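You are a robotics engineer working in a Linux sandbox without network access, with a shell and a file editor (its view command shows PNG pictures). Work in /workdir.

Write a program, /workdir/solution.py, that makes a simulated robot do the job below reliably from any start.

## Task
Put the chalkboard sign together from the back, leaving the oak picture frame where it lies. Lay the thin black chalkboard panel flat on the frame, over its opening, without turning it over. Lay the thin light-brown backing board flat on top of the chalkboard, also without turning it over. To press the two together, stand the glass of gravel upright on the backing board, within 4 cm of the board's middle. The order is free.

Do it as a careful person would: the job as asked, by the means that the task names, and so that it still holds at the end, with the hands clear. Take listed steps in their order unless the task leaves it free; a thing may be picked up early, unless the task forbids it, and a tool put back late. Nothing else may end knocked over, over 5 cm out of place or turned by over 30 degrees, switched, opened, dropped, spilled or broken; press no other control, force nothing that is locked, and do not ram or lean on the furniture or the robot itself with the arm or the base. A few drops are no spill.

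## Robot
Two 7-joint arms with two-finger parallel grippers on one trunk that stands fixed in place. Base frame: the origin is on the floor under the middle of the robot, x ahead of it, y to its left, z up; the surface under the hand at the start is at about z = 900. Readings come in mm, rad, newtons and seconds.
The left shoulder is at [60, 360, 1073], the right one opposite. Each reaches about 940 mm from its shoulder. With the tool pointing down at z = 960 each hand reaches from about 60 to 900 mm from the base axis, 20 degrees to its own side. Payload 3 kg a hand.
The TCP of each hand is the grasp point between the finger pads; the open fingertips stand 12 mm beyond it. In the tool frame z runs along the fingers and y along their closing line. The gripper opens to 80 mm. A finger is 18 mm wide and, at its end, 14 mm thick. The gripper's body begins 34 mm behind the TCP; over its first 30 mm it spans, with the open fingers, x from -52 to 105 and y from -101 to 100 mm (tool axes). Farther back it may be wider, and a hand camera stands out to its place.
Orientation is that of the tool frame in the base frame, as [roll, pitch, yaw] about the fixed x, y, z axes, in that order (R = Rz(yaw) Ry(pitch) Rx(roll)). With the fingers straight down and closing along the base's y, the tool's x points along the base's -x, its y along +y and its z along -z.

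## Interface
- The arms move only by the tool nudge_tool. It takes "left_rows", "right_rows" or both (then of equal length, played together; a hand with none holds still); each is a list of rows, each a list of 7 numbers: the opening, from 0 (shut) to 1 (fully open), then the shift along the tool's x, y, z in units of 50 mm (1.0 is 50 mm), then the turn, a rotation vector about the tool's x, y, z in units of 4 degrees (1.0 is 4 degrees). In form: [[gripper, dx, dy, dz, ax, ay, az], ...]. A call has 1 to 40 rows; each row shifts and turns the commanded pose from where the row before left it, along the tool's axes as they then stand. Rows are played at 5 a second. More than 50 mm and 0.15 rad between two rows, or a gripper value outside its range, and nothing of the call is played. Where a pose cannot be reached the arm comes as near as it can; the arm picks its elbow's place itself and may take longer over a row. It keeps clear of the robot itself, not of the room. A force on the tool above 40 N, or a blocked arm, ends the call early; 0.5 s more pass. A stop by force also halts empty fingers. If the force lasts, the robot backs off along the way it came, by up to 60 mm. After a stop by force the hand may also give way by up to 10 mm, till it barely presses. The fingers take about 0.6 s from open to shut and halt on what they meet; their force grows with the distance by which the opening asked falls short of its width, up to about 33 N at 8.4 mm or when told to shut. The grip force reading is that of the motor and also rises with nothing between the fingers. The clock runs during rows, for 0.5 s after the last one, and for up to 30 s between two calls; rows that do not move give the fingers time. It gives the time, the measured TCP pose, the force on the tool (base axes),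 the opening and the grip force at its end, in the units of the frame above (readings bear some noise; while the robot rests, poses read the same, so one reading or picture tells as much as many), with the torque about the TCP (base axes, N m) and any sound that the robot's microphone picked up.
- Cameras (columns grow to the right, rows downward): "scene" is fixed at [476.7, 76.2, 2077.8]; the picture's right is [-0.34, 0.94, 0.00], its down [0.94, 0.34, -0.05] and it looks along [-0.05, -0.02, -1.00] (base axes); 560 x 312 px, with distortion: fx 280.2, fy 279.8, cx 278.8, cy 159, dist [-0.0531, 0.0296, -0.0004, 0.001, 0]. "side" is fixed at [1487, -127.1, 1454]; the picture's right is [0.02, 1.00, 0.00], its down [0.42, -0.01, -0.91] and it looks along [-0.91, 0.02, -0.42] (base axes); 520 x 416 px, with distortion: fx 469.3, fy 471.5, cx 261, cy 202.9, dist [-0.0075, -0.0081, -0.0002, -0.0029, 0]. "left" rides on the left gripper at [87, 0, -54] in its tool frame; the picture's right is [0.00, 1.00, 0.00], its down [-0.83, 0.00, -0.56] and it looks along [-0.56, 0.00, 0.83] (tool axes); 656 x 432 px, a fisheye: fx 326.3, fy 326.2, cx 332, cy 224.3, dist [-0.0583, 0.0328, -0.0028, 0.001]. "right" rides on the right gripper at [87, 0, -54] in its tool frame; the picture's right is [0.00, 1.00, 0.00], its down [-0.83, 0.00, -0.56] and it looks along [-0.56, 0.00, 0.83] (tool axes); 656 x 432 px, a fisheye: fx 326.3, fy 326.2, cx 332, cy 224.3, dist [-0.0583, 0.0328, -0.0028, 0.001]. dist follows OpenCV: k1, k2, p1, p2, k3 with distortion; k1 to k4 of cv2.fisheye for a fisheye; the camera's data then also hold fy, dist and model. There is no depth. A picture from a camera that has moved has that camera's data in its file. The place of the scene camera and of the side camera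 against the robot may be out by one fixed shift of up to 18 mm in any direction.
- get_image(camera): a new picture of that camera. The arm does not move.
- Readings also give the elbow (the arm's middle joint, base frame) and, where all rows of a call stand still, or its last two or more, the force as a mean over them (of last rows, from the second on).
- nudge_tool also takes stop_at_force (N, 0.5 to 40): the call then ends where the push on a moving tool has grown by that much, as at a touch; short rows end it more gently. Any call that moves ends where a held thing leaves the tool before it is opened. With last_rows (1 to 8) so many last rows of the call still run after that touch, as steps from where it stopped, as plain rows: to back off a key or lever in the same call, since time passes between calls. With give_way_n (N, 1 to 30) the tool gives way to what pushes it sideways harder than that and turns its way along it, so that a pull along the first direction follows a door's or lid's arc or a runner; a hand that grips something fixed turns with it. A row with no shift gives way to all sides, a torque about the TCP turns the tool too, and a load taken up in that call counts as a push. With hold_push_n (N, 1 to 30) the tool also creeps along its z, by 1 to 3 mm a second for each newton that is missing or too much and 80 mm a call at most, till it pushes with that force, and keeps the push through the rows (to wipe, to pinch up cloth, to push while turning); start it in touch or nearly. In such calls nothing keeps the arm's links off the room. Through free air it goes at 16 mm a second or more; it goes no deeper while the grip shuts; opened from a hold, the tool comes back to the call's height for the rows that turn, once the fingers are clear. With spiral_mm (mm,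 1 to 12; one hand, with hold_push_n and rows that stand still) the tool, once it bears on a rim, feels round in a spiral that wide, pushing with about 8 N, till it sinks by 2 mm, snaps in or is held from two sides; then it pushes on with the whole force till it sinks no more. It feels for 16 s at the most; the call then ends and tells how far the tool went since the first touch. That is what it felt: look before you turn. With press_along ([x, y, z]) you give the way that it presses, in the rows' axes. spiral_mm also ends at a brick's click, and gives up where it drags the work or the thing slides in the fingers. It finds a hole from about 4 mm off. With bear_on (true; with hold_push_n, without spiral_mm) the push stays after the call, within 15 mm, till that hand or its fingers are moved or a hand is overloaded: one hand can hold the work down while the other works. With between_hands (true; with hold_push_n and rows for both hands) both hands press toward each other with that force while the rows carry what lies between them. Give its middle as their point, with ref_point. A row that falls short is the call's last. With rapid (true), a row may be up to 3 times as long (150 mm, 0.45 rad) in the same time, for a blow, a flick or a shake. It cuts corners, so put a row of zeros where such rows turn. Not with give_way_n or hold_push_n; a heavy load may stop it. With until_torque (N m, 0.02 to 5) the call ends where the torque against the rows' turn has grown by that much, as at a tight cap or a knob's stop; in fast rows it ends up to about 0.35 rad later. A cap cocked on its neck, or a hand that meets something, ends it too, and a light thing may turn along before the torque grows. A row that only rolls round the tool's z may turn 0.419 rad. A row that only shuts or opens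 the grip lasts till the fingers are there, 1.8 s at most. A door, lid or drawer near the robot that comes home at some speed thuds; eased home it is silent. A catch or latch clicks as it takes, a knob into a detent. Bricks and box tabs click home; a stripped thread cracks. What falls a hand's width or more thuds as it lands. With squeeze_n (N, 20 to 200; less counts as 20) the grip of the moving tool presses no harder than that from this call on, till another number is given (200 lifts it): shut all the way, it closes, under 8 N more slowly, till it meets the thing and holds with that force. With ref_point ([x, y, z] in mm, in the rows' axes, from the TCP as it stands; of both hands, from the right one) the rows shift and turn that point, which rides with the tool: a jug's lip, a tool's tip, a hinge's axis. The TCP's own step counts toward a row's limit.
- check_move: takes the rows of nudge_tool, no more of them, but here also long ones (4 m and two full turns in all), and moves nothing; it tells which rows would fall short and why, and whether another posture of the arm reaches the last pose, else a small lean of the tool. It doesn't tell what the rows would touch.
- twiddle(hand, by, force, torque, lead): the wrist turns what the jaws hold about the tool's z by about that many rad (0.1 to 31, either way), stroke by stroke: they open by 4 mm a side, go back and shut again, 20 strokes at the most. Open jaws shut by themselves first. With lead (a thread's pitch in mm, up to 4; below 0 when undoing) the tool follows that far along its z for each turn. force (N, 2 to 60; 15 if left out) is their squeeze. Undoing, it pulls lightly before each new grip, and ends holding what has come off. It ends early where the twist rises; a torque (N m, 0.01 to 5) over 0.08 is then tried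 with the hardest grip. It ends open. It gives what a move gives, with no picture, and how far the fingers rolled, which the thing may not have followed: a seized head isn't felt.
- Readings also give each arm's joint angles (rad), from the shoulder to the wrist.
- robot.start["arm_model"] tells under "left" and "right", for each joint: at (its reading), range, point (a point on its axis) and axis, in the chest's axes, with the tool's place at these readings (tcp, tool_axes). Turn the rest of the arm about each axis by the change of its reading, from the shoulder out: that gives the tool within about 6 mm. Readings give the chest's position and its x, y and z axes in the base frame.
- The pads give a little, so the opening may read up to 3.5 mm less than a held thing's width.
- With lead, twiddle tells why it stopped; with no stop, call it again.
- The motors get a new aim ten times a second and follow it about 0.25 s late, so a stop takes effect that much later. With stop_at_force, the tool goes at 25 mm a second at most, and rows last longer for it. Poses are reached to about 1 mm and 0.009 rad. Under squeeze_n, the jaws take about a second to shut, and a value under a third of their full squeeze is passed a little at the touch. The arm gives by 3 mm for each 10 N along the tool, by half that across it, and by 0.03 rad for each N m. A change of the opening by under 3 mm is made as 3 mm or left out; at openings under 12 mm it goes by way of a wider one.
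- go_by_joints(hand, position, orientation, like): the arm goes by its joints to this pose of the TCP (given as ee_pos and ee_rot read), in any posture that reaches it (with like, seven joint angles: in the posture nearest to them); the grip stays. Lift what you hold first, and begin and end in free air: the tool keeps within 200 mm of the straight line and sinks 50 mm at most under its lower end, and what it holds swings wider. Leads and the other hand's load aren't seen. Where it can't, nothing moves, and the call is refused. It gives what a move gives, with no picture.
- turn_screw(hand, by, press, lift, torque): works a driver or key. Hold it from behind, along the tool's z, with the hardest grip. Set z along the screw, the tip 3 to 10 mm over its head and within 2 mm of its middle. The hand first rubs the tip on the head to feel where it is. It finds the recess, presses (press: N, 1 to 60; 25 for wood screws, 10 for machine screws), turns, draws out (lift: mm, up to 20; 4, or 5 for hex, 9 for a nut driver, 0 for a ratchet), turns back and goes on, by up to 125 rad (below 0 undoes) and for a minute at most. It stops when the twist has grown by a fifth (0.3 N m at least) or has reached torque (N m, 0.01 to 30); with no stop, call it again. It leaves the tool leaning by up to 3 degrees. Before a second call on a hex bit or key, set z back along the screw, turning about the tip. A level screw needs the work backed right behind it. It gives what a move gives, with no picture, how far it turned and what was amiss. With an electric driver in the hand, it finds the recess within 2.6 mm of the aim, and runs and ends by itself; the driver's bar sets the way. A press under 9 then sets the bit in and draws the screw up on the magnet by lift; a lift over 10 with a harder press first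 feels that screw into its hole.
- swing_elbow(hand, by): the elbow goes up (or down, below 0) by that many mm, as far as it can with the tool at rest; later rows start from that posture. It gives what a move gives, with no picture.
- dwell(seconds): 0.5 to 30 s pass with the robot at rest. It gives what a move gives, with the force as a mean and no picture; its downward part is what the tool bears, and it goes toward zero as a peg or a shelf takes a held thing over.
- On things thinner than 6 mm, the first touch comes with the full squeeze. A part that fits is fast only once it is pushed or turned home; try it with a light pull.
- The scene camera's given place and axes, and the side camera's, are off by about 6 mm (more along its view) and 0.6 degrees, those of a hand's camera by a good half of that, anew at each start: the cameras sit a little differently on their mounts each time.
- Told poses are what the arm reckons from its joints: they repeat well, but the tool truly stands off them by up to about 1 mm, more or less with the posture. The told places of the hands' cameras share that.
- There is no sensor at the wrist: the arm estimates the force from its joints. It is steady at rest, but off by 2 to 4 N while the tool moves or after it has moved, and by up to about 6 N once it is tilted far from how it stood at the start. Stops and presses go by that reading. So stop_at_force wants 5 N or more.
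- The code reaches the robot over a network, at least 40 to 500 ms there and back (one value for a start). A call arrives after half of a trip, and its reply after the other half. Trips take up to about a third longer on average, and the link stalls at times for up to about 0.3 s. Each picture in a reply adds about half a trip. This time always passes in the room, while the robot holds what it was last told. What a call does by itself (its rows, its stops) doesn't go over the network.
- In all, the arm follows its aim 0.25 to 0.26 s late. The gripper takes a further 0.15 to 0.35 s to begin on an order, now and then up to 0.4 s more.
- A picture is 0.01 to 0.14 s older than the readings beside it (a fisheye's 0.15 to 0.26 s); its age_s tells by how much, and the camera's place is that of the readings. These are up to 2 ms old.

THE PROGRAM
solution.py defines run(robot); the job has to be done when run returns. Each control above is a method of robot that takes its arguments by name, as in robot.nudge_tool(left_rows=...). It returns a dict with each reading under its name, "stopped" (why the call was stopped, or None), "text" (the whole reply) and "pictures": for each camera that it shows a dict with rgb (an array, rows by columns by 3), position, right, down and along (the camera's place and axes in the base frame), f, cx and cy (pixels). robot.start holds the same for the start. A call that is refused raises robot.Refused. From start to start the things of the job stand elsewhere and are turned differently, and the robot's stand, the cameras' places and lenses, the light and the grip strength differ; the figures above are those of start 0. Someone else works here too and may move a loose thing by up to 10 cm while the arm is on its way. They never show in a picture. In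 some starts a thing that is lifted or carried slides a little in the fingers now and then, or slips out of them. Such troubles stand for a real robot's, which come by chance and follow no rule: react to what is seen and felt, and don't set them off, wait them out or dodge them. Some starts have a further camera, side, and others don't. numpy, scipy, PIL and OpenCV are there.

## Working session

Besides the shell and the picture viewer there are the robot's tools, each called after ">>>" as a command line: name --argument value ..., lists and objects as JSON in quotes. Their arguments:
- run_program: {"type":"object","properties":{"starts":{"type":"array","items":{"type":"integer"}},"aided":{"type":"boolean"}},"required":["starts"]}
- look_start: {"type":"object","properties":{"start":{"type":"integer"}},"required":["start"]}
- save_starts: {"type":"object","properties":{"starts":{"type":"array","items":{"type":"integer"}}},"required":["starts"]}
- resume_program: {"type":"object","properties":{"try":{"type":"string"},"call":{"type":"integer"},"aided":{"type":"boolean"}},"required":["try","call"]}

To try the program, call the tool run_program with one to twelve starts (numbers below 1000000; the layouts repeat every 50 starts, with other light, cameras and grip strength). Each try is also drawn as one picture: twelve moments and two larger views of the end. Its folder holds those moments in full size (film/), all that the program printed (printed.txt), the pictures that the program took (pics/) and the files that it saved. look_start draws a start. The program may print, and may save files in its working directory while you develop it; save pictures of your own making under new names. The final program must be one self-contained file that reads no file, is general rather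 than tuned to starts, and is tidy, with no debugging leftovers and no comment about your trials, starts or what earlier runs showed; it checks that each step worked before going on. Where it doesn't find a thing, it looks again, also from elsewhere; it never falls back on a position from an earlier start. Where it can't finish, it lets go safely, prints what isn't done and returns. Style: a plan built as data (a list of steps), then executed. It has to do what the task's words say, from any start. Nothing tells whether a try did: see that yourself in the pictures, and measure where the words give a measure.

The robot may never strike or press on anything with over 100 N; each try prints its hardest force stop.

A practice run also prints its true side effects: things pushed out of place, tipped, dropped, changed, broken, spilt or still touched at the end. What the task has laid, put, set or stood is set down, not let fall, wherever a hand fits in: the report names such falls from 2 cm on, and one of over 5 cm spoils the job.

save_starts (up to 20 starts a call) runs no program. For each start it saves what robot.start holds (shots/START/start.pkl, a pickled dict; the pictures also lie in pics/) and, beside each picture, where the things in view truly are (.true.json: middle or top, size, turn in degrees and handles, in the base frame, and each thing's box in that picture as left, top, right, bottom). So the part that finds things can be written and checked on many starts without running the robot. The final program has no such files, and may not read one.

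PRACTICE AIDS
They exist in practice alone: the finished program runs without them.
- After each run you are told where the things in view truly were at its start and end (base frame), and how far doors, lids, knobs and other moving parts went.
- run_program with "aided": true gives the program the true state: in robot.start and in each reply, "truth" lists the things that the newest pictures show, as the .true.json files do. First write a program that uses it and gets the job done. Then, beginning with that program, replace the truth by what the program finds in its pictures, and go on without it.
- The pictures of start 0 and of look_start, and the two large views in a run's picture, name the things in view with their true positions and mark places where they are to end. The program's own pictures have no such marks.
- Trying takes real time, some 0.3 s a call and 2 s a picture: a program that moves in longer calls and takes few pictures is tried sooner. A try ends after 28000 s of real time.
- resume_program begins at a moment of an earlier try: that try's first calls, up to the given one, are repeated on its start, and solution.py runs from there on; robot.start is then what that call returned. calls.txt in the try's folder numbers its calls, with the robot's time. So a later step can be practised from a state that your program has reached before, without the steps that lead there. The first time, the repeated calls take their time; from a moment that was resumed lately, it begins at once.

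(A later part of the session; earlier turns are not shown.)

>>> run_program --starts '[171,158,166,150,153]' --aided true

```text
start 171: the program ran to its end; ended at 159 s after 97 calls; force stops 0; side effects: none; picture: runs/027_start171/film.png
truly, at the start (base frame, mm): chalkboard panel middle [353.0, 486.0, 901.0], turned 179.0 degrees; oak picture frame middle [425.0, 75.0, 921.0], turned 88.0 degrees; backing board middle [370.0, -350.0, 901.0], turned -180.0 degrees; glass of gravel middle [908.0, 22.0, 950.0], turned -5.0 degrees; cordless glue gun middle [693.0, 343.0, 1025.0], turned -14.0 degrees; glue gun trigger middle [671.0, 348.0, 1038.0], slid to -0.0 (shut 0.0, open 14.0); cotton rag middle [567.0, -422.0, 907.0], its own corners [[523.0, -335.0, 907.0], [532.0, -538.0, 909.0], [644.0, -510.0, 901.0], [593.0, -308.0, 901.0]], 44% lying open; battery pack middle [646.0, 354.0, 923.0], turned -14.0 degrees; lettering sheet middle [755.0, -412.0, 900.0], its own corners [[619.0, -299.0, 900.0], [612.0, -515.0, 900.0], [891.0, -524.0, 900.0], [898.0, -309.0, 900.0]], 100% lying open; staple gun lever middle [882.0, -296.0, 911.0], turned to -0.0 degrees (shut 0.0, open 25.0); chalk marker middle [589.0, -620.0, 908.0], turned 2.0 degrees; staple gun middle [954.0, -288.0, 911.0], turned -90.0 degrees
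truly, at the end (base frame, mm): chalkboard panel middle [353.0, 486.0, 901.0], turned 179.0 degrees; oak picture frame middle [425.0, 75.0, 921.0], turned 88.0 degrees; backing board middle [370.0, -350.0, 901.0], turned -180.0 degrees; glass of gravel middle [852.0, 15.0, 950.0], turned 38.0 degrees; cordless glue gun middle [693.0, 343.0, 1025.0], turned -14.0 degrees; glue gun trigger middle [671.0, 348.0, 1038.0], slid to -0.0 (shut 0.0, open 14.0); battery pack middle [646.0, 354.0, 923.0], turned -14.0 degrees; cotton rag middle [567.0, -422.0, 907.0], its own corners [[523.0, -335.0, 907.0], [532.0, -538.0, 909.0], [644.0, -510.0, 901.0], [593.0, -308.0, 901.0]], 44% lying open
truly, parts that move: glue gun trigger slides from 0 (shut) to 14 (open) mm: -0 at the start, -0 to -0 on the way, -0 at the end; staple gun lever turns from 0 (shut) to 25 (open) degrees: -0 at the start, -0 to -0 on the way, -0 at the end; glue gun switch slides from 0 (shut) to 11 (open) mm: 11 at the start, 11 to 11 on the way, 11 at the end
Could not stand the glass on the backing board: the glass has slid in the fingers
Could not stand the glass on the backing board: the glass has slid in the fingers
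Could not stand the glass on the backing board: a move was stopped: stopped in row 8 (left hand): the held thing left the tool; the commanded pose is now the measured one
Not done: pick up the glass; stand the glass on the backing board; check the sign

start 158: the program ran to its end; ended at 178 s after 104 calls; force stops 0; side effects: none; picture: runs/027_start158/film.png
truly, at the start (base frame, mm): chalkboard panel middle [434.0, 365.0, 901.0], turned 93.0 degrees; oak picture frame middle [444.0, -8.0, 921.0], turned -3.0 degrees; backing board middle [420.0, -400.0, 901.0], turned -180.0 degrees; glass of gravel middle [736.0, 134.0, 950.0], turned -104.0 degrees; cordless glue gun middle [743.0, 293.0, 1025.0], turned -14.0 degrees; glue gun trigger middle [721.0, 298.0, 1038.0], slid to -0.0 (shut 0.0, open 14.0); battery pack middle [696.0, 304.0, 923.0], turned -14.0 degrees; cotton rag middle [617.0, -472.0, 907.0], its own corners [[573.0, -385.0, 907.0], [582.0, -588.0, 909.0], [694.0, -560.0, 901.0], [643.0, -358.0, 901.0]], 44% lying open
truly, at the end (base frame, mm): chalkboard panel middle [434.0, 365.0, 901.0], turned 93.0 degrees; oak picture frame middle [444.0, -8.0, 921.0], turned -3.0 degrees; backing board middle [420.0, -400.0, 901.0], turned -180.0 degrees; glass of gravel middle [677.0, 105.0, 950.0], turned -103.0 degrees; cordless glue gun middle [743.0, 293.0, 1025.0], turned -14.0 degrees; glue gun trigger middle [721.0, 298.0, 1038.0], slid to -0.0 (shut 0.0, open 14.0); battery pack middle [696.0, 304.0, 923.0], turned -14.0 degrees
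truly, parts that move: glue gun trigger slides from 0 (shut) to 14 (open) mm: -0 at the start, -0 to -0 on the way, -0 at the end; glue gun switch slides from 0 (shut) to 11 (open) mm: 11 at the start, 11 to 11 on the way, 11 at the end
Could not stand the glass on the backing board: the glass has slid in the fingers
Could not stand the glass on the backing board: enough
Could not stand the glass on the backing board: enough
Not done: pick up the glass; stand the glass on the backing board; check the sign

start 166: the program ran to its end; ended at 193 s after 104 calls; force stops 0; side effects: none; picture: runs/027_start166/film.png
truly, at the start (base frame, mm): chalkboard panel middle [505.0, 422.0, 901.0], turned -179.0 degrees; oak picture frame middle [534.0, -22.0, 921.0], turned -73.0 degrees; backing board middle [470.0, -400.0, 901.0], turned -180.0 degrees; glass of gravel middle [877.0, 7.0, 950.0], turned -96.0 degrees; cordless glue gun middle [793.0, 293.0, 1025.0], turned -14.0 degrees; glue gun trigger middle [771.0, 298.0, 1038.0], slid to -0.0 (shut 0.0, open 14.0); cotton rag middle [667.0, -472.0, 907.0], its own corners [[623.0, -385.0, 907.0], [632.0, -588.0, 909.0], [744.0, -560.0, 901.0], [693.0, -358.0, 901.0]], 44% lying open; battery pack middle [746.0, 304.0, 923.0], turned -14.0 degrees; lettering sheet middle [855.0, -462.0, 900.0], its own corners [[719.0, -349.0, 900.0], [712.0, -565.0, 900.0], [991.0, -574.0, 900.0], [998.0, -359.0, 900.0]], 100% lying open; chalk marker middle [689.0, -670.0, 908.0], turned 2.0 degrees; masking tape middle [600.0, -695.0, 912.0], turned -70.0 degrees; pencil middle [715.0, -685.0, 904.0], turned 86.0 degrees; marker cap middle [693.0, -723.0, 909.0], turned 2.0 degrees; silk dahlia middle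 [794.0, -690.0, 921.0], turned -70.0 degrees
truly, at the end (base frame, mm): chalkboard panel middle [505.0, 422.0, 901.0], turned -179.0 degrees; oak picture frame middle [534.0, -22.0, 921.0], turned -73.0 degrees; backing board middle [470.0, -400.0, 901.0], turned -180.0 degrees; glass of gravel middle [807.0, 2.0, 950.0], turned -96.0 degrees; cordless glue gun middle [793.0, 293.0, 1025.0], turned -14.0 degrees; glue gun trigger middle [771.0, 298.0, 1038.0], slid to -0.0 (shut 0.0, open 14.0)
truly, parts that move: glue gun trigger slides from 0 (shut) to 14 (open) mm: -0 at the start, -0 to -0 on the way, -0 at the end; glue gun switch slides from 0 (shut) to 11 (open) mm: 11 at the start, 11 to 11 on the way, 11 at the end; staple gun lever turns from 0 (shut) to 25 (open) degrees: -0 at the start, -0 to -0 on the way, -0 at the end
Could not stand the glass on the backing board: the glass has slid in the fingers
Could not stand the glass on the backing board: enough
Could not stand the glass on the backing board: enough
Not done: pick up the glass; stand the glass on the backing board; check the sign

start 150: the program ran to its end; ended at 156 s after 104 calls; force stops 0; side effects: none; picture: runs/027_start150/film.png
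truly, at the start (base frame, mm): chalkboard panel middle [483.0, 349.0, 901.0], turned -88.0 degrees; oak picture frame middle [530.0, 0.0, 921.0], turned 0.0 degrees; backing board middle [470.0, -400.0, 901.0], turned 180.0 degrees; glass of gravel middle [818.0, 54.0, 950.0], turned 143.0 degrees; glue gun switch middle [754.0, 329.0, 1088.0], slid to 11.0 (shut 0.0, open 11.0); cordless glue gun middle [793.0, 292.0, 1025.0], turned -14.0 degrees; cotton rag middle [667.0, -472.0, 907.0], its own corners [[623.0, -385.0, 907.0], [632.0, -588.0, 909.0], [744.0, -560.0, 901.0], [693.0, -358.0, 901.0]], 44% lying open; glue gun trigger middle [771.0, 298.0, 1038.0], slid to -0.0 (shut 0.0, open 14.0); battery pack middle [746.0, 304.0, 923.0], turned -14.0 degrees
truly, at the end (base frame, mm): chalkboard panel middle [483.0, 349.0, 901.0], turned -88.0 degrees; oak picture frame middle [530.0, 0.0, 921.0], turned 0.0 degrees; backing board middle [470.0, -400.0, 901.0], turned 180.0 degrees; glass of gravel middle [754.0, 41.0, 950.0], turned 143.0 degrees; glue gun switch middle [754.0, 329.0, 1088.0], slid to 11.0 (shut 0.0, open 11.0); cordless glue gun middle [793.0, 292.0, 1025.0], turned -14.0 degrees; glue gun trigger middle [771.0, 298.0, 1038.0], slid to -0.0 (shut 0.0, open 14.0)
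truly, parts that move: glue gun switch slides from 0 (shut) to 11 (open) mm: 11 at the start, 11 to 11 on the way, 11 at the end; glue gun trigger slides from 0 (shut) to 14 (open) mm: -0 at the start, -0 to -0 on the way, -0 at the end; staple gun lever turns from 0 (shut) to 25 (open) degrees: -0 at the start, -0 to -0 on the way, -0 at the end
Could not stand the glass on the backing board: the glass has slid in the fingers
Could not stand the glass on the backing board: enough
Could not stand the glass on the backing board: enough
Not done: pick up the glass; stand the glass on the backing board; check the sign

start 153: the program ran to its end; ended at 152 s after 104 calls; force stops 0; side effects: none; picture: runs/027_start153/film.png
truly, at the start (base frame, mm): chalkboard panel middle [470.0, 410.0, 901.0], turned 0.0 degrees; oak picture frame middle [530.0, 0.0, 921.0], turned 0.0 degrees; backing board middle [470.0, -400.0, 901.0], turned -180.0 degrees; glass of gravel middle [861.0, 16.0, 950.0], turned -26.0 degrees; cordless glue gun middle [793.0, 293.0, 1025.0], turned -14.0 degrees; glue gun trigger middle [771.0, 298.0, 1038.0], slid to -0.0 (shut 0.0, open 14.0); battery pack middle [746.0, 304.0, 923.0], turned -14.0 degrees; cotton rag middle [667.0, -472.0, 907.0], its own corners [[623.0, -385.0, 907.0], [632.0, -588.0, 909.0], [744.0, -560.0, 901.0], [693.0, -358.0, 901.0]], 44% lying open; lettering sheet middle [855.0, -462.0, 900.0], its own corners [[719.0, -349.0, 900.0], [712.0, -565.0, 900.0], [991.0, -574.0, 900.0], [998.0, -359.0, 900.0]], 100% lying open
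truly, at the end (base frame, mm): chalkboard panel middle [470.0, 410.0, 901.0], turned 0.0 degrees; oak picture frame middle [530.0, 0.0, 921.0], turned 0.0 degrees; backing board middle [470.0, -400.0, 901.0], turned -180.0 degrees; glass of gravel middle [754.0, 13.0, 950.0], turned -26.0 degrees; cordless glue gun middle [793.0, 293.0, 1025.0], turned -14.0 degrees; glue gun trigger middle [771.0, 298.0, 1038.0], slid to -0.0 (shut 0.0, open 14.0)
truly, parts that move: glue gun trigger slides from 0 (shut) to 14 (open) mm: -0 at the start, -0 to -0 on the way, -0 at the end; glue gun switch slides from 0 (shut) to 11 (open) mm: 11 at the start, 11 to 11 on the way, 11 at the end; staple gun lever turns from 0 (shut) to 25 (open) degrees: -0 at the start, -0 to -0 on the way, -0 at the end
Could not stand the glass on the backing board: the glass has slid in the fingers
Could not stand the glass on the backing board: enough
Could not stand the glass on the backing board: enough
Not done: pick up the glass; stand the glass on the backing board; check the sign
```

```bash
cd /workdir; ls runs | tail -8; wc -l src/*; cat build.sh; grep "stayed\|FORCED\|stopped" runs/027_*/log.txt | cut -c1-220
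```

```text
024_start121
025_start163
026_start126
027_start150
027_start153
027_start158
027_start166
027_start171
  151 src/a_head.py
  297 src/b_vision.py
  205 src/c_robot.py
  444 src/d_plan.py
  617 src/e_job.py
 1714 total
#!/bin/bash
# build.sh dev|final
cd /workdir
if [ "$1" = final ]; then cat src/a_head.py src/b_vision.py src/c_robot.py src/d_plan.py src/e_job.py | grep -v '^ *if DEBUG' > solution.py
else (cat src/a_head.py; echo 'DEBUG=[0]'; cat src/b_vision.py src/c_robot.py src/d_plan.py src/e_job.py dev/wrap.py $2) > solution.py; fi
python3 -m py_compile solution.py; python3 -m pyflakes solution.py 2>/dev/null | head
runs/027_start150/log.txt: 39   58 FORCED SLIDE, pitch 80.37388058861976
runs/027_start150/log.txt: 46   67  stayed (0.08, array([-4.5, -4. ])) [818.0, 54.0, 953.0]
runs/027_start150/log.txt: 64   98 FORCED SLIDE, pitch 79.91553420708445
runs/027_start150/log.txt: 71  107  stayed (0.68, array([ 0., -4.])) [819.0, 53.0, 963.0]
runs/027_start150/log.txt: 74  110  stayed (0.67, array([ 0., -4.])) [755.0, 41.0, 963.0]
runs/027_start150/log.txt: 95  142  stayed (0.97, array([0., 0.])) [755.0, 42.0, 968.0]
runs/027_start150/log.txt: 98  144  stayed (0.97, array([0., 0.])) [753.0, 42.0, 968.0]
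runs/027_start153/log.txt: 39   56 FORCED SLIDE, pitch 65.01888416329872
runs/027_start153/log.txt: 46   65  stayed (0.09, array([-0.5, -6. ])) [862.0, 18.0, 953.0]
runs/027_start153/log.txt: 64   95 FORCED SLIDE, pitch 65.3055086922258
runs/027_start153/log.txt: 71  104  stayed (0.64, array([ 0., -6.])) [861.0, 19.0, 962.0]
runs/027_start153/log.txt: 74  107  stayed (0.64, array([ 0., -6.])) [754.0, 12.0, 962.0]
runs/027_start153/log.txt: 95  139  stayed (0.98, array([0., 0.])) [755.0, 13.0, 968.0]
runs/027_start153/log.txt: 98  141  stayed (0.98, array([0., 0.])) [755.0, 13.0, 968.0]
runs/027_start158/log.txt: 39   66 FORCED SLIDE, pitch 79.68636036107615
runs/027_start158/log.txt: 46   77  stayed (0.07, array([-5.5, -2. ])) [736.0, 134.0, 953.0]
runs/027_start158/log.txt: 64  110 FORCED SLIDE, pitch 79.68472788336338
runs/027_start158/log.txt: 71  120  stayed (0.69, array([ 0. , -4.5])) [737.0, 134.0, 962.0]
runs/027_start158/log.txt: 74  124  stayed (0.67, array([ 0. , -4.5])) [677.0, 106.0, 963.0]
runs/027_start158/log.txt: 95  161  stayed (0.97, array([0., 0.])) [677.0, 104.0, 968.0]
runs/027_start158/log.txt: 98  164  stayed (0.97, array([0., 0.])) [677.0, 104.0, 968.0]
runs/027_start166/log.txt: 39   70 FORCED SLIDE, pitch 55.22092939514996
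runs/027_start166/log.txt: 46   82  stayed (0.11, array([ 5., -6.])) [877.0, 7.0, 953.0]
runs/027_start166/log.txt: 64  118 FORCED SLIDE, pitch 55.09928185042211
runs/027_start166/log.txt: 71  129  stayed (0.61, array([ 0., -6.])) [878.0, 8.0, 962.0]
runs/027_start166/log.txt: 74  133  stayed (0.59, array([ 0., -6.])) [807.0, 2.0, 963.0]
runs/027_start166/log.txt: 95  174  stayed (0.96, array([0., 0.])) [807.0, 3.0, 968.0]
runs/027_start166/log.txt: 98  178  stayed (0.96, array([0., 0.])) [807.0, 3.0, 968.0]
runs/027_start171/log.txt: 39   62 FORCED SLIDE, pitch 54.99175079684471
runs/027_start171/log.txt: 46   71  stayed (0.11, array([-3.5, -5. ])) [908.0, 22.0, 953.0]
runs/027_start171/log.txt: 64  103 FORCED SLIDE, pitch 45.07480137755953
runs/027_start171/log.txt: 71  112  stayed (0.38, array([ 0., -6.])) [908.0, 20.0, 963.0]
runs/027_start171/log.txt: 92  148  stayed (0.97, array([0., 0.])) [908.0, 20.0, 968.0]
runs/027_start171/log.txt: 93  150   stopped: stopped in row 8 (left hand): the held thing left the tool; the commanded pose is now the measured one [ 802.7   33.1 1005. ] [0.5, -0.5, -0.8]
runs/027_start171/log.txt: 93  150 SETBACK a move was stopped: stopped in row 8 (left hand): the held thing left the tool; the commanded pose is now the measured one {}
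```

```bash
cd /workdir; cat src/a_head.py src/c_robot.py
```

```text
"""Puts a chalkboard sign together: chalkboard into the frame, backing board on it, glass on top.

Each panel is slid over the table's near edge with the fingertips, turned so that a level hand can
take it by its faces, carried over, lowered far edge first and nudged home in the frame's rebate.
Lengths are in mm and angles in radians, in the robot's base frame.
"""
from dataclasses import dataclass
from itertools import product

import cv2
import numpy as np
from scipy.ndimage import gaussian_filter1d, grey_erosion, label, map_coordinates, maximum_filter
from scipy.optimize import least_squares
from scipy.spatial import cKDTree
from scipy.spatial.distance import cdist
from scipy.spatial.transform import Rotation

TABLE_Z = 900.0
PANEL_HALF = (124.5, 167.0)
PANEL_THICK = 2.0
FRAME_HALF = (159.5, 202.0)
FRAME_SHOULDER_Z = 921.0        # top of the frame's outer wall
LEDGE_Z = 937.0                 # floor of the rebate that takes the panels
LEDGE_WIDTH = 7.0
FRAME_TOP_Z = 942.0
GLASS_RADIUS = 36.5
GLASS_HEIGHT = 100.0
GLUE_GUN_HEIGHT = 216.0
FINGERTIP = 12.0                # from the TCP to the fingertips
OPENING = 80.0

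SIDE = {'left': 1, 'right': -1}
OTHER = {'left': 'right', 'right': 'left'}
UP = np.array([0.0, 0.0, 1.0])
rad = np.radians


class Setback(Exception):
    """A step did not work out; the text tells what was seen or felt."""


# ---------------------------------------------------------------- geometry

def unit(vector):
    return np.asarray(vector, float) / np.linalg.norm(vector)


def turn(axis, angle):
    return Rotation.from_rotvec(unit(axis) * angle).as_matrix()


def heading(angle):
    return np.array([np.cos(angle), np.sin(angle), 0.0])


def bearing(vector):
    return float(np.arctan2(vector[1], vector[0]))


def wrap(angle, period=2 * np.pi):
    return (angle + period / 2) % period - period / 2


def at_height(point, z):
    return np.array([point[0], point[1], z], float)


def axes_from(z, y):
    z = unit(z)
    y = unit(y - z * np.dot(y, z))
    return np.column_stack([np.cross(y, z), y, z])


@dataclass
class Pose:
    p: np.ndarray
    R: np.ndarray

    def __matmul__(self, other):
        return Pose(self.p + self.R @ other.p, self.R @ other.R)

    def inverse(self):
        return Pose(-self.R.T @ self.p, self.R.T)

    def place(self, points):
        return self.p + np.asarray(points) @ self.R.T

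    def shifted(self, shift):
        return Pose(self.p + shift, self.R)

    def backed(self, distance):
        return self.shifted(-distance * self.R[:, 2])

    def raised_to(self, z):
        return Pose(at_height(self.p, z), self.R)

    def turned(self, point, axis, angle):
        R = turn(axis, angle)
        return Pose(point + R @ (self.p - point), R @ self.R)

    @property
    def yaw(self):
        return bearing(self.R[:, 0])


def flat(x, y, z, yaw):
    return Pose(np.array([x, y, z], float), turn(UP, yaw))


def steps_between(start, way, step, angle):
    """The way cut into poses at most `step` and `angle` apart."""
    poses = []
    for goal in way:
        spin = Rotation.from_matrix(start.R.T @ goal.R).as_rotvec()
        count = int(max(np.linalg.norm(goal.p - start.p) / step, np.linalg.norm(spin) / angle)) + 1
        shares = np.arange(1, count + 1) / count
        turns = Rotation.from_rotvec(np.outer(shares, spin)).as_matrix()
        poses += [Pose(start.p + s * (goal.p - start.p), start.R @ R) for s, R in zip(shares, turns)]
        start = goal
    return poses


def sides_of(pose, half):
    """Outward normal, direction, distance from the middle and half length of a rectangle's sides."""
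    x, y = pose.R[:, 0], pose.R[:, 1]
    return [(x, y, half[0], half[1]), (y, -x, half[1], half[0]),
            (-x, -y, half[0], half[1]), (-y, x, half[1], half[0])]


@dataclass
class Block:
    """An upright box that reaches down to the floor; `top` is the middle of its top."""
    top: Pose
    half: tuple
    margin: float = 0.0

    def distance(self, points):
        local = (points - self.top.p) @ self.top.R
        over = np.concatenate([np.abs(local[..., :2]) - self.half, local[..., 2:]], -1)
        return np.linalg.norm(over.clip(0), axis=-1) + over.max(-1).clip(None, 0) - self.margin


class Cloud:
    """A thing known only by points on it."""

    def __init__(self, points, margin):
        self.tree, self.margin = cKDTree(points), margin

    def distance(self, points):
        return self.tree.query(points, distance_upper_bound=150)[0].clip(0, 150) - self.margin


# ---------------------------------------------------------------- the robot

CAMERA_PLACE = np.array([87.0, 0.0, -54.0])
CAMERA_SIGHT = np.array([-0.41, 0.0, 0.91])        # middle of what the fingers leave in view
SHOULDER = np.array([60.0, 360.0, 1073.0])
ELBOW_Z = 1365.0                                   # with the elbow this high the wrist is at its freest
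WRIST = 210.0                                      # behind the TCP

# Balls (x, y, z, radius) in the tool frame that fill the gripper's body, its camera and the wrist.
HAND_BALLS = np.array(
    [(x, y, z, 10) for x, y, z in product(np.linspace(-42, 42, 4), np.linspace(-91, 91, 7), (-44, -72, -100))]
    + [(x, y, z, 20) for x, y, z in product((60, 85), (-20, 20), (-54, -85))]
    + [(0, 0, z, 52) for z in (-120, -160, -205, -240)] + [(x, 0, -130, 35) for x in (-45, 45)])


def mirrored(hand, x, y, z):
    return np.array([x, SIDE[hand] * y, z], float)


def pointing(azimuth, pitch):
    """Tool axes with the fingers closing level, `pitch` below the horizon, the camera underneath."""
    return axes_from(heading(azimuth) * np.cos(pitch) - UP * np.sin(pitch), heading(azimuth + np.pi / 2))


def level_hand(hand, point, direction):
    """The tool lying on its side, one finger above the other."""
    return Pose(np.asarray(point, float), axes_from(direction, -SIDE[hand] * UP))


def eye(place, target, yaw=0.0):
    """The tool's pose that puts its camera at a place, looking at a target."""
    R = axes_from(target - place, heading(yaw + np.pi / 2)) @ axes_from(CAMERA_SIGHT, np.array([0, 1, 0])).T
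    return Pose(place - R @ CAMERA_PLACE, R)


class Arm:
    """Foresees the postures that an arm takes along a way."""

    def __init__(self, model, chest, side):
        self.side = side
        self.home = np.array(model['at'])
        self.low, self.high = np.array(model['range']).T
        self.points = np.array(model['point']) + chest
        self.axes = np.array([unit(axis) for axis in model['axis']])
        self.crosses = np.array([np.cross(np.eye(3), axis) for axis in self.axes])
        self.tool = Pose(np.array(model['tcp']) + chest,
                         Rotation.from_matrix(np.array(model['tool_axes']).T).as_matrix())

    def forward(self, angles):
        """The tool's pose, and a point and the direction of each joint's axis."""
        change = (angles - self.home)[:, None, None]
        turns = np.eye(3) + np.sin(change) * self.crosses + (1 - np.cos(change)) * (self.crosses @ self.crosses)
        R, shift, points, axes = np.eye(3), np.zeros(3), np.empty((7, 3)), np.empty((7, 3))
        for j in range(7):
            points[j], axes[j] = R @ self.points[j] + shift, R @ self.axes[j]
            R = R @ turns[j]
            shift = points[j] - R @ self.points[j]
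        return Pose(shift, R) @ self.tool, points, axes

    @staticmethod
    def jacobian(tool, points, axes):
        return np.hstack([np.cross(axes, tool.p - points) / 300, axes])

    def improved(self, angles, jacobian, error):
        """One damped step of the joints against the error; those at their limits leave the work to the others."""
        for _ in range(2):
            wanted = angles + jacobian @ np.linalg.solve(jacobian.T @ jacobian + 4e-4 * np.eye(6), error)
            allowed = wanted.clip(self.low + 0.06, self.high - 0.06)
            stuck = (allowed != wanted) & (np.abs(allowed - angles) < 0.001)
            if not stuck.any():
                break
            jacobian = jacobian * ~stuck[:, None]
        return allowed

    def follow(self, angles, poses):
        """The posture at each pose in turn, or None if one is out of reach."""
        postures = []
        for goal in poses:
            for _ in range(12):
                tool, points, axes = self.forward(angles)
                error = np.append((goal.p - tool.p) / 300, Rotation.from_matrix(goal.R @ tool.R.T).as_rotvec())
                if np.linalg.norm(error) < 0.003:
                    break
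                angles = self.improved(angles, self.jacobian(tool, points, axes), error)
            else:
                return None
            postures.append(angles)
        return postures

    def elbow_height(self, angles):
        return self.forward(angles)[1][3, 2]

    def with_elbow_raised(self, angles):
        """The posture after the elbow has swung up, the tool at rest."""
        tool = self.forward(angles)[0]
        while self.elbow_height(angles) < ELBOW_Z - 5:
            free = np.linalg.svd(self.jacobian(*self.forward(angles)))[0][:, -1] * 0.05
            swung = self.follow(max(angles + free, angles - free, key=self.elbow_height), [tool])
            if not swung or self.elbow_height(swung[0]) < self.elbow_height(angles) + 0.7:
                break
            angles = swung[0]
        return angles

    def posture_for(self, *way):
        """The posture at the end of a way from the arm's starting pose, or None."""
        postures = self.follow(self.home, steps_between(self.tool, way, 60, 0.3))
        return postures and postures[-1]

    def balls(self, angles):
        """Balls (x, y, z, radius) that fill the arm from its shoulder, the first four, to the gripper's body."""
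        tool, points, axes = self.forward(angles)
        wrist, back, inward = points[4], self.side * axes[4], -self.side * axes[5]
        links = ([(*(points[1] + offset * axes[1] - sink * UP), 60)
                  for offset, sink in ((-80, 0), (80, 0), (-35, 70), (35, 70))]
                 + [(*(points[1] + share * (points[2] - points[1])), 68) for share in (0.5, 0.85)]
                 + [(*(points[3] + offset * axes[3]), 66) for offset in (-50, 50)]
                 + [(*(wrist + offset * back), 60) for offset in (250, 320, 384)]
                 + [(*(wrist + offset * back + 75 * inward), 52) for offset in (0, 60, 120, 180)]
                 + [(*(wrist + offset * inward), 54) for offset in (-30, 20)])
        return np.vstack([links, np.column_stack([tool.place(HAND_BALLS[:, :3]), HAND_BALLS[:, 3]])])


class Rig:
    """The robot's controls in terms of poses."""

    def __init__(self, robot):
        self.robot = robot
        self.reply = robot.start
        chest = np.array(robot.start['chest position'])
        self.arms = {hand: Arm(robot.start['arm_model'][hand], chest, side) for hand, side in SIDE.items()}
        self.opening = {hand: 1.0 for hand in SIDE}

    def pose(self, hand):
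        return Pose(np.array(self.reply[hand + '_ee_pos'], float),
                    Rotation.from_euler('xyz', self.reply[hand + '_ee_rot']).as_matrix())

    def angles(self, hand):
        return np.array(self.reply[hand + '_joint angles'], float)

    def width(self, hand):
        return self.reply[hand + '_gripper_width']

    def holds(self, hand):
        """Whether the fingers, given time to settle, are kept apart by something."""
        self.reply = self.robot.dwell(seconds=1.5)
        return self.width(hand) > self.opening[hand] * OPENING + 0.8 and self.reply[hand + '_finger_force'] > 5

    def picture(self, hand):
        self.reply = self.robot.dwell(seconds=0.5)
        return self.robot.get_image(camera=hand)['pictures'][hand]

    def rests(self, hand, count):
        return [[self.opening[hand]] + [0] * 6] * count

    def rows(self, hand, way, step, angle):
        poses = [self.pose(hand)] + steps_between(self.pose(hand), way, step, angle)
        moves = [before.inverse() @ after for before, after in zip(poses, poses[1:])]
        return [[self.opening[hand], *(move.p / 50), *(Rotation.from_matrix(move.R).as_rotvec() / rad(4))]
                for move in moves]

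    def play(self, rows, **options):
        """Plays each hand's rows and tells why they were stopped, if they were."""
        count = max(map(len, rows.values()))
        for first in range(0, count, 40):
            batch = {}
            for hand, own in rows.items():
                padded = own + self.rests(hand, count - len(own))
                batch[hand + '_rows'] = np.array(padded[first:first + 40], float).tolist()
            self.reply = self.robot.nudge_tool(**batch, **options)
            if self.reply['stopped']:
                return self.reply['stopped']
        return None

    def move(self, hand, way, step=40, angle=0.11, **options):
        """Moves along the way, which has to be free."""
        self.move_all({hand: way}, step, angle, **options)

    def move_all(self, ways, step=40, angle=0.11, **options):
        stopped = self.play({hand: self.rows(hand, way, step, angle) for hand, way in ways.items()}, **options)
        if stopped:
            raise Setback(f'a move was stopped: {stopped}')
        for hand, way in ways.items():
            if np.linalg.norm(self.pose(hand).p - way[-1].p) > 12:
                raise Setback(f'the {hand} hand fell short of its aim')

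    def feel(self, hand, goal, step=3, force=5):
        """Creeps toward the goal and tells whether something was touched on the way."""
        return bool(self.play({hand: self.rows(hand, [goal], step, 0.05)}, stop_at_force=force))

    def set_fingers(self, hand, opening, rows=1, **options):
        shares = np.linspace(self.opening[hand], opening, rows + 1)[1:]
        self.opening[hand] = opening
        self.play({hand: [[share] + [0] * 6 for share in [*shares, opening, opening, opening]]}, **options)

    def go_by_joints(self, hand, goal, posture):
        angles = Rotation.from_matrix(goal.R).as_euler('xyz')
        if DEBUG: log(' BY JOINTS', hand, self.angles(hand))
        self.reply = self.robot.go_by_joints(hand=hand, position=goal.p.tolist(), orientation=angles.tolist(),
                                             like=posture.tolist())

    def raise_elbow(self, hand):
        missing = ELBOW_Z - self.reply[hand + '_elbow'][2]
        if missing > 10:
            self.reply = self.robot.swing_elbow(hand=hand, by=missing)
```

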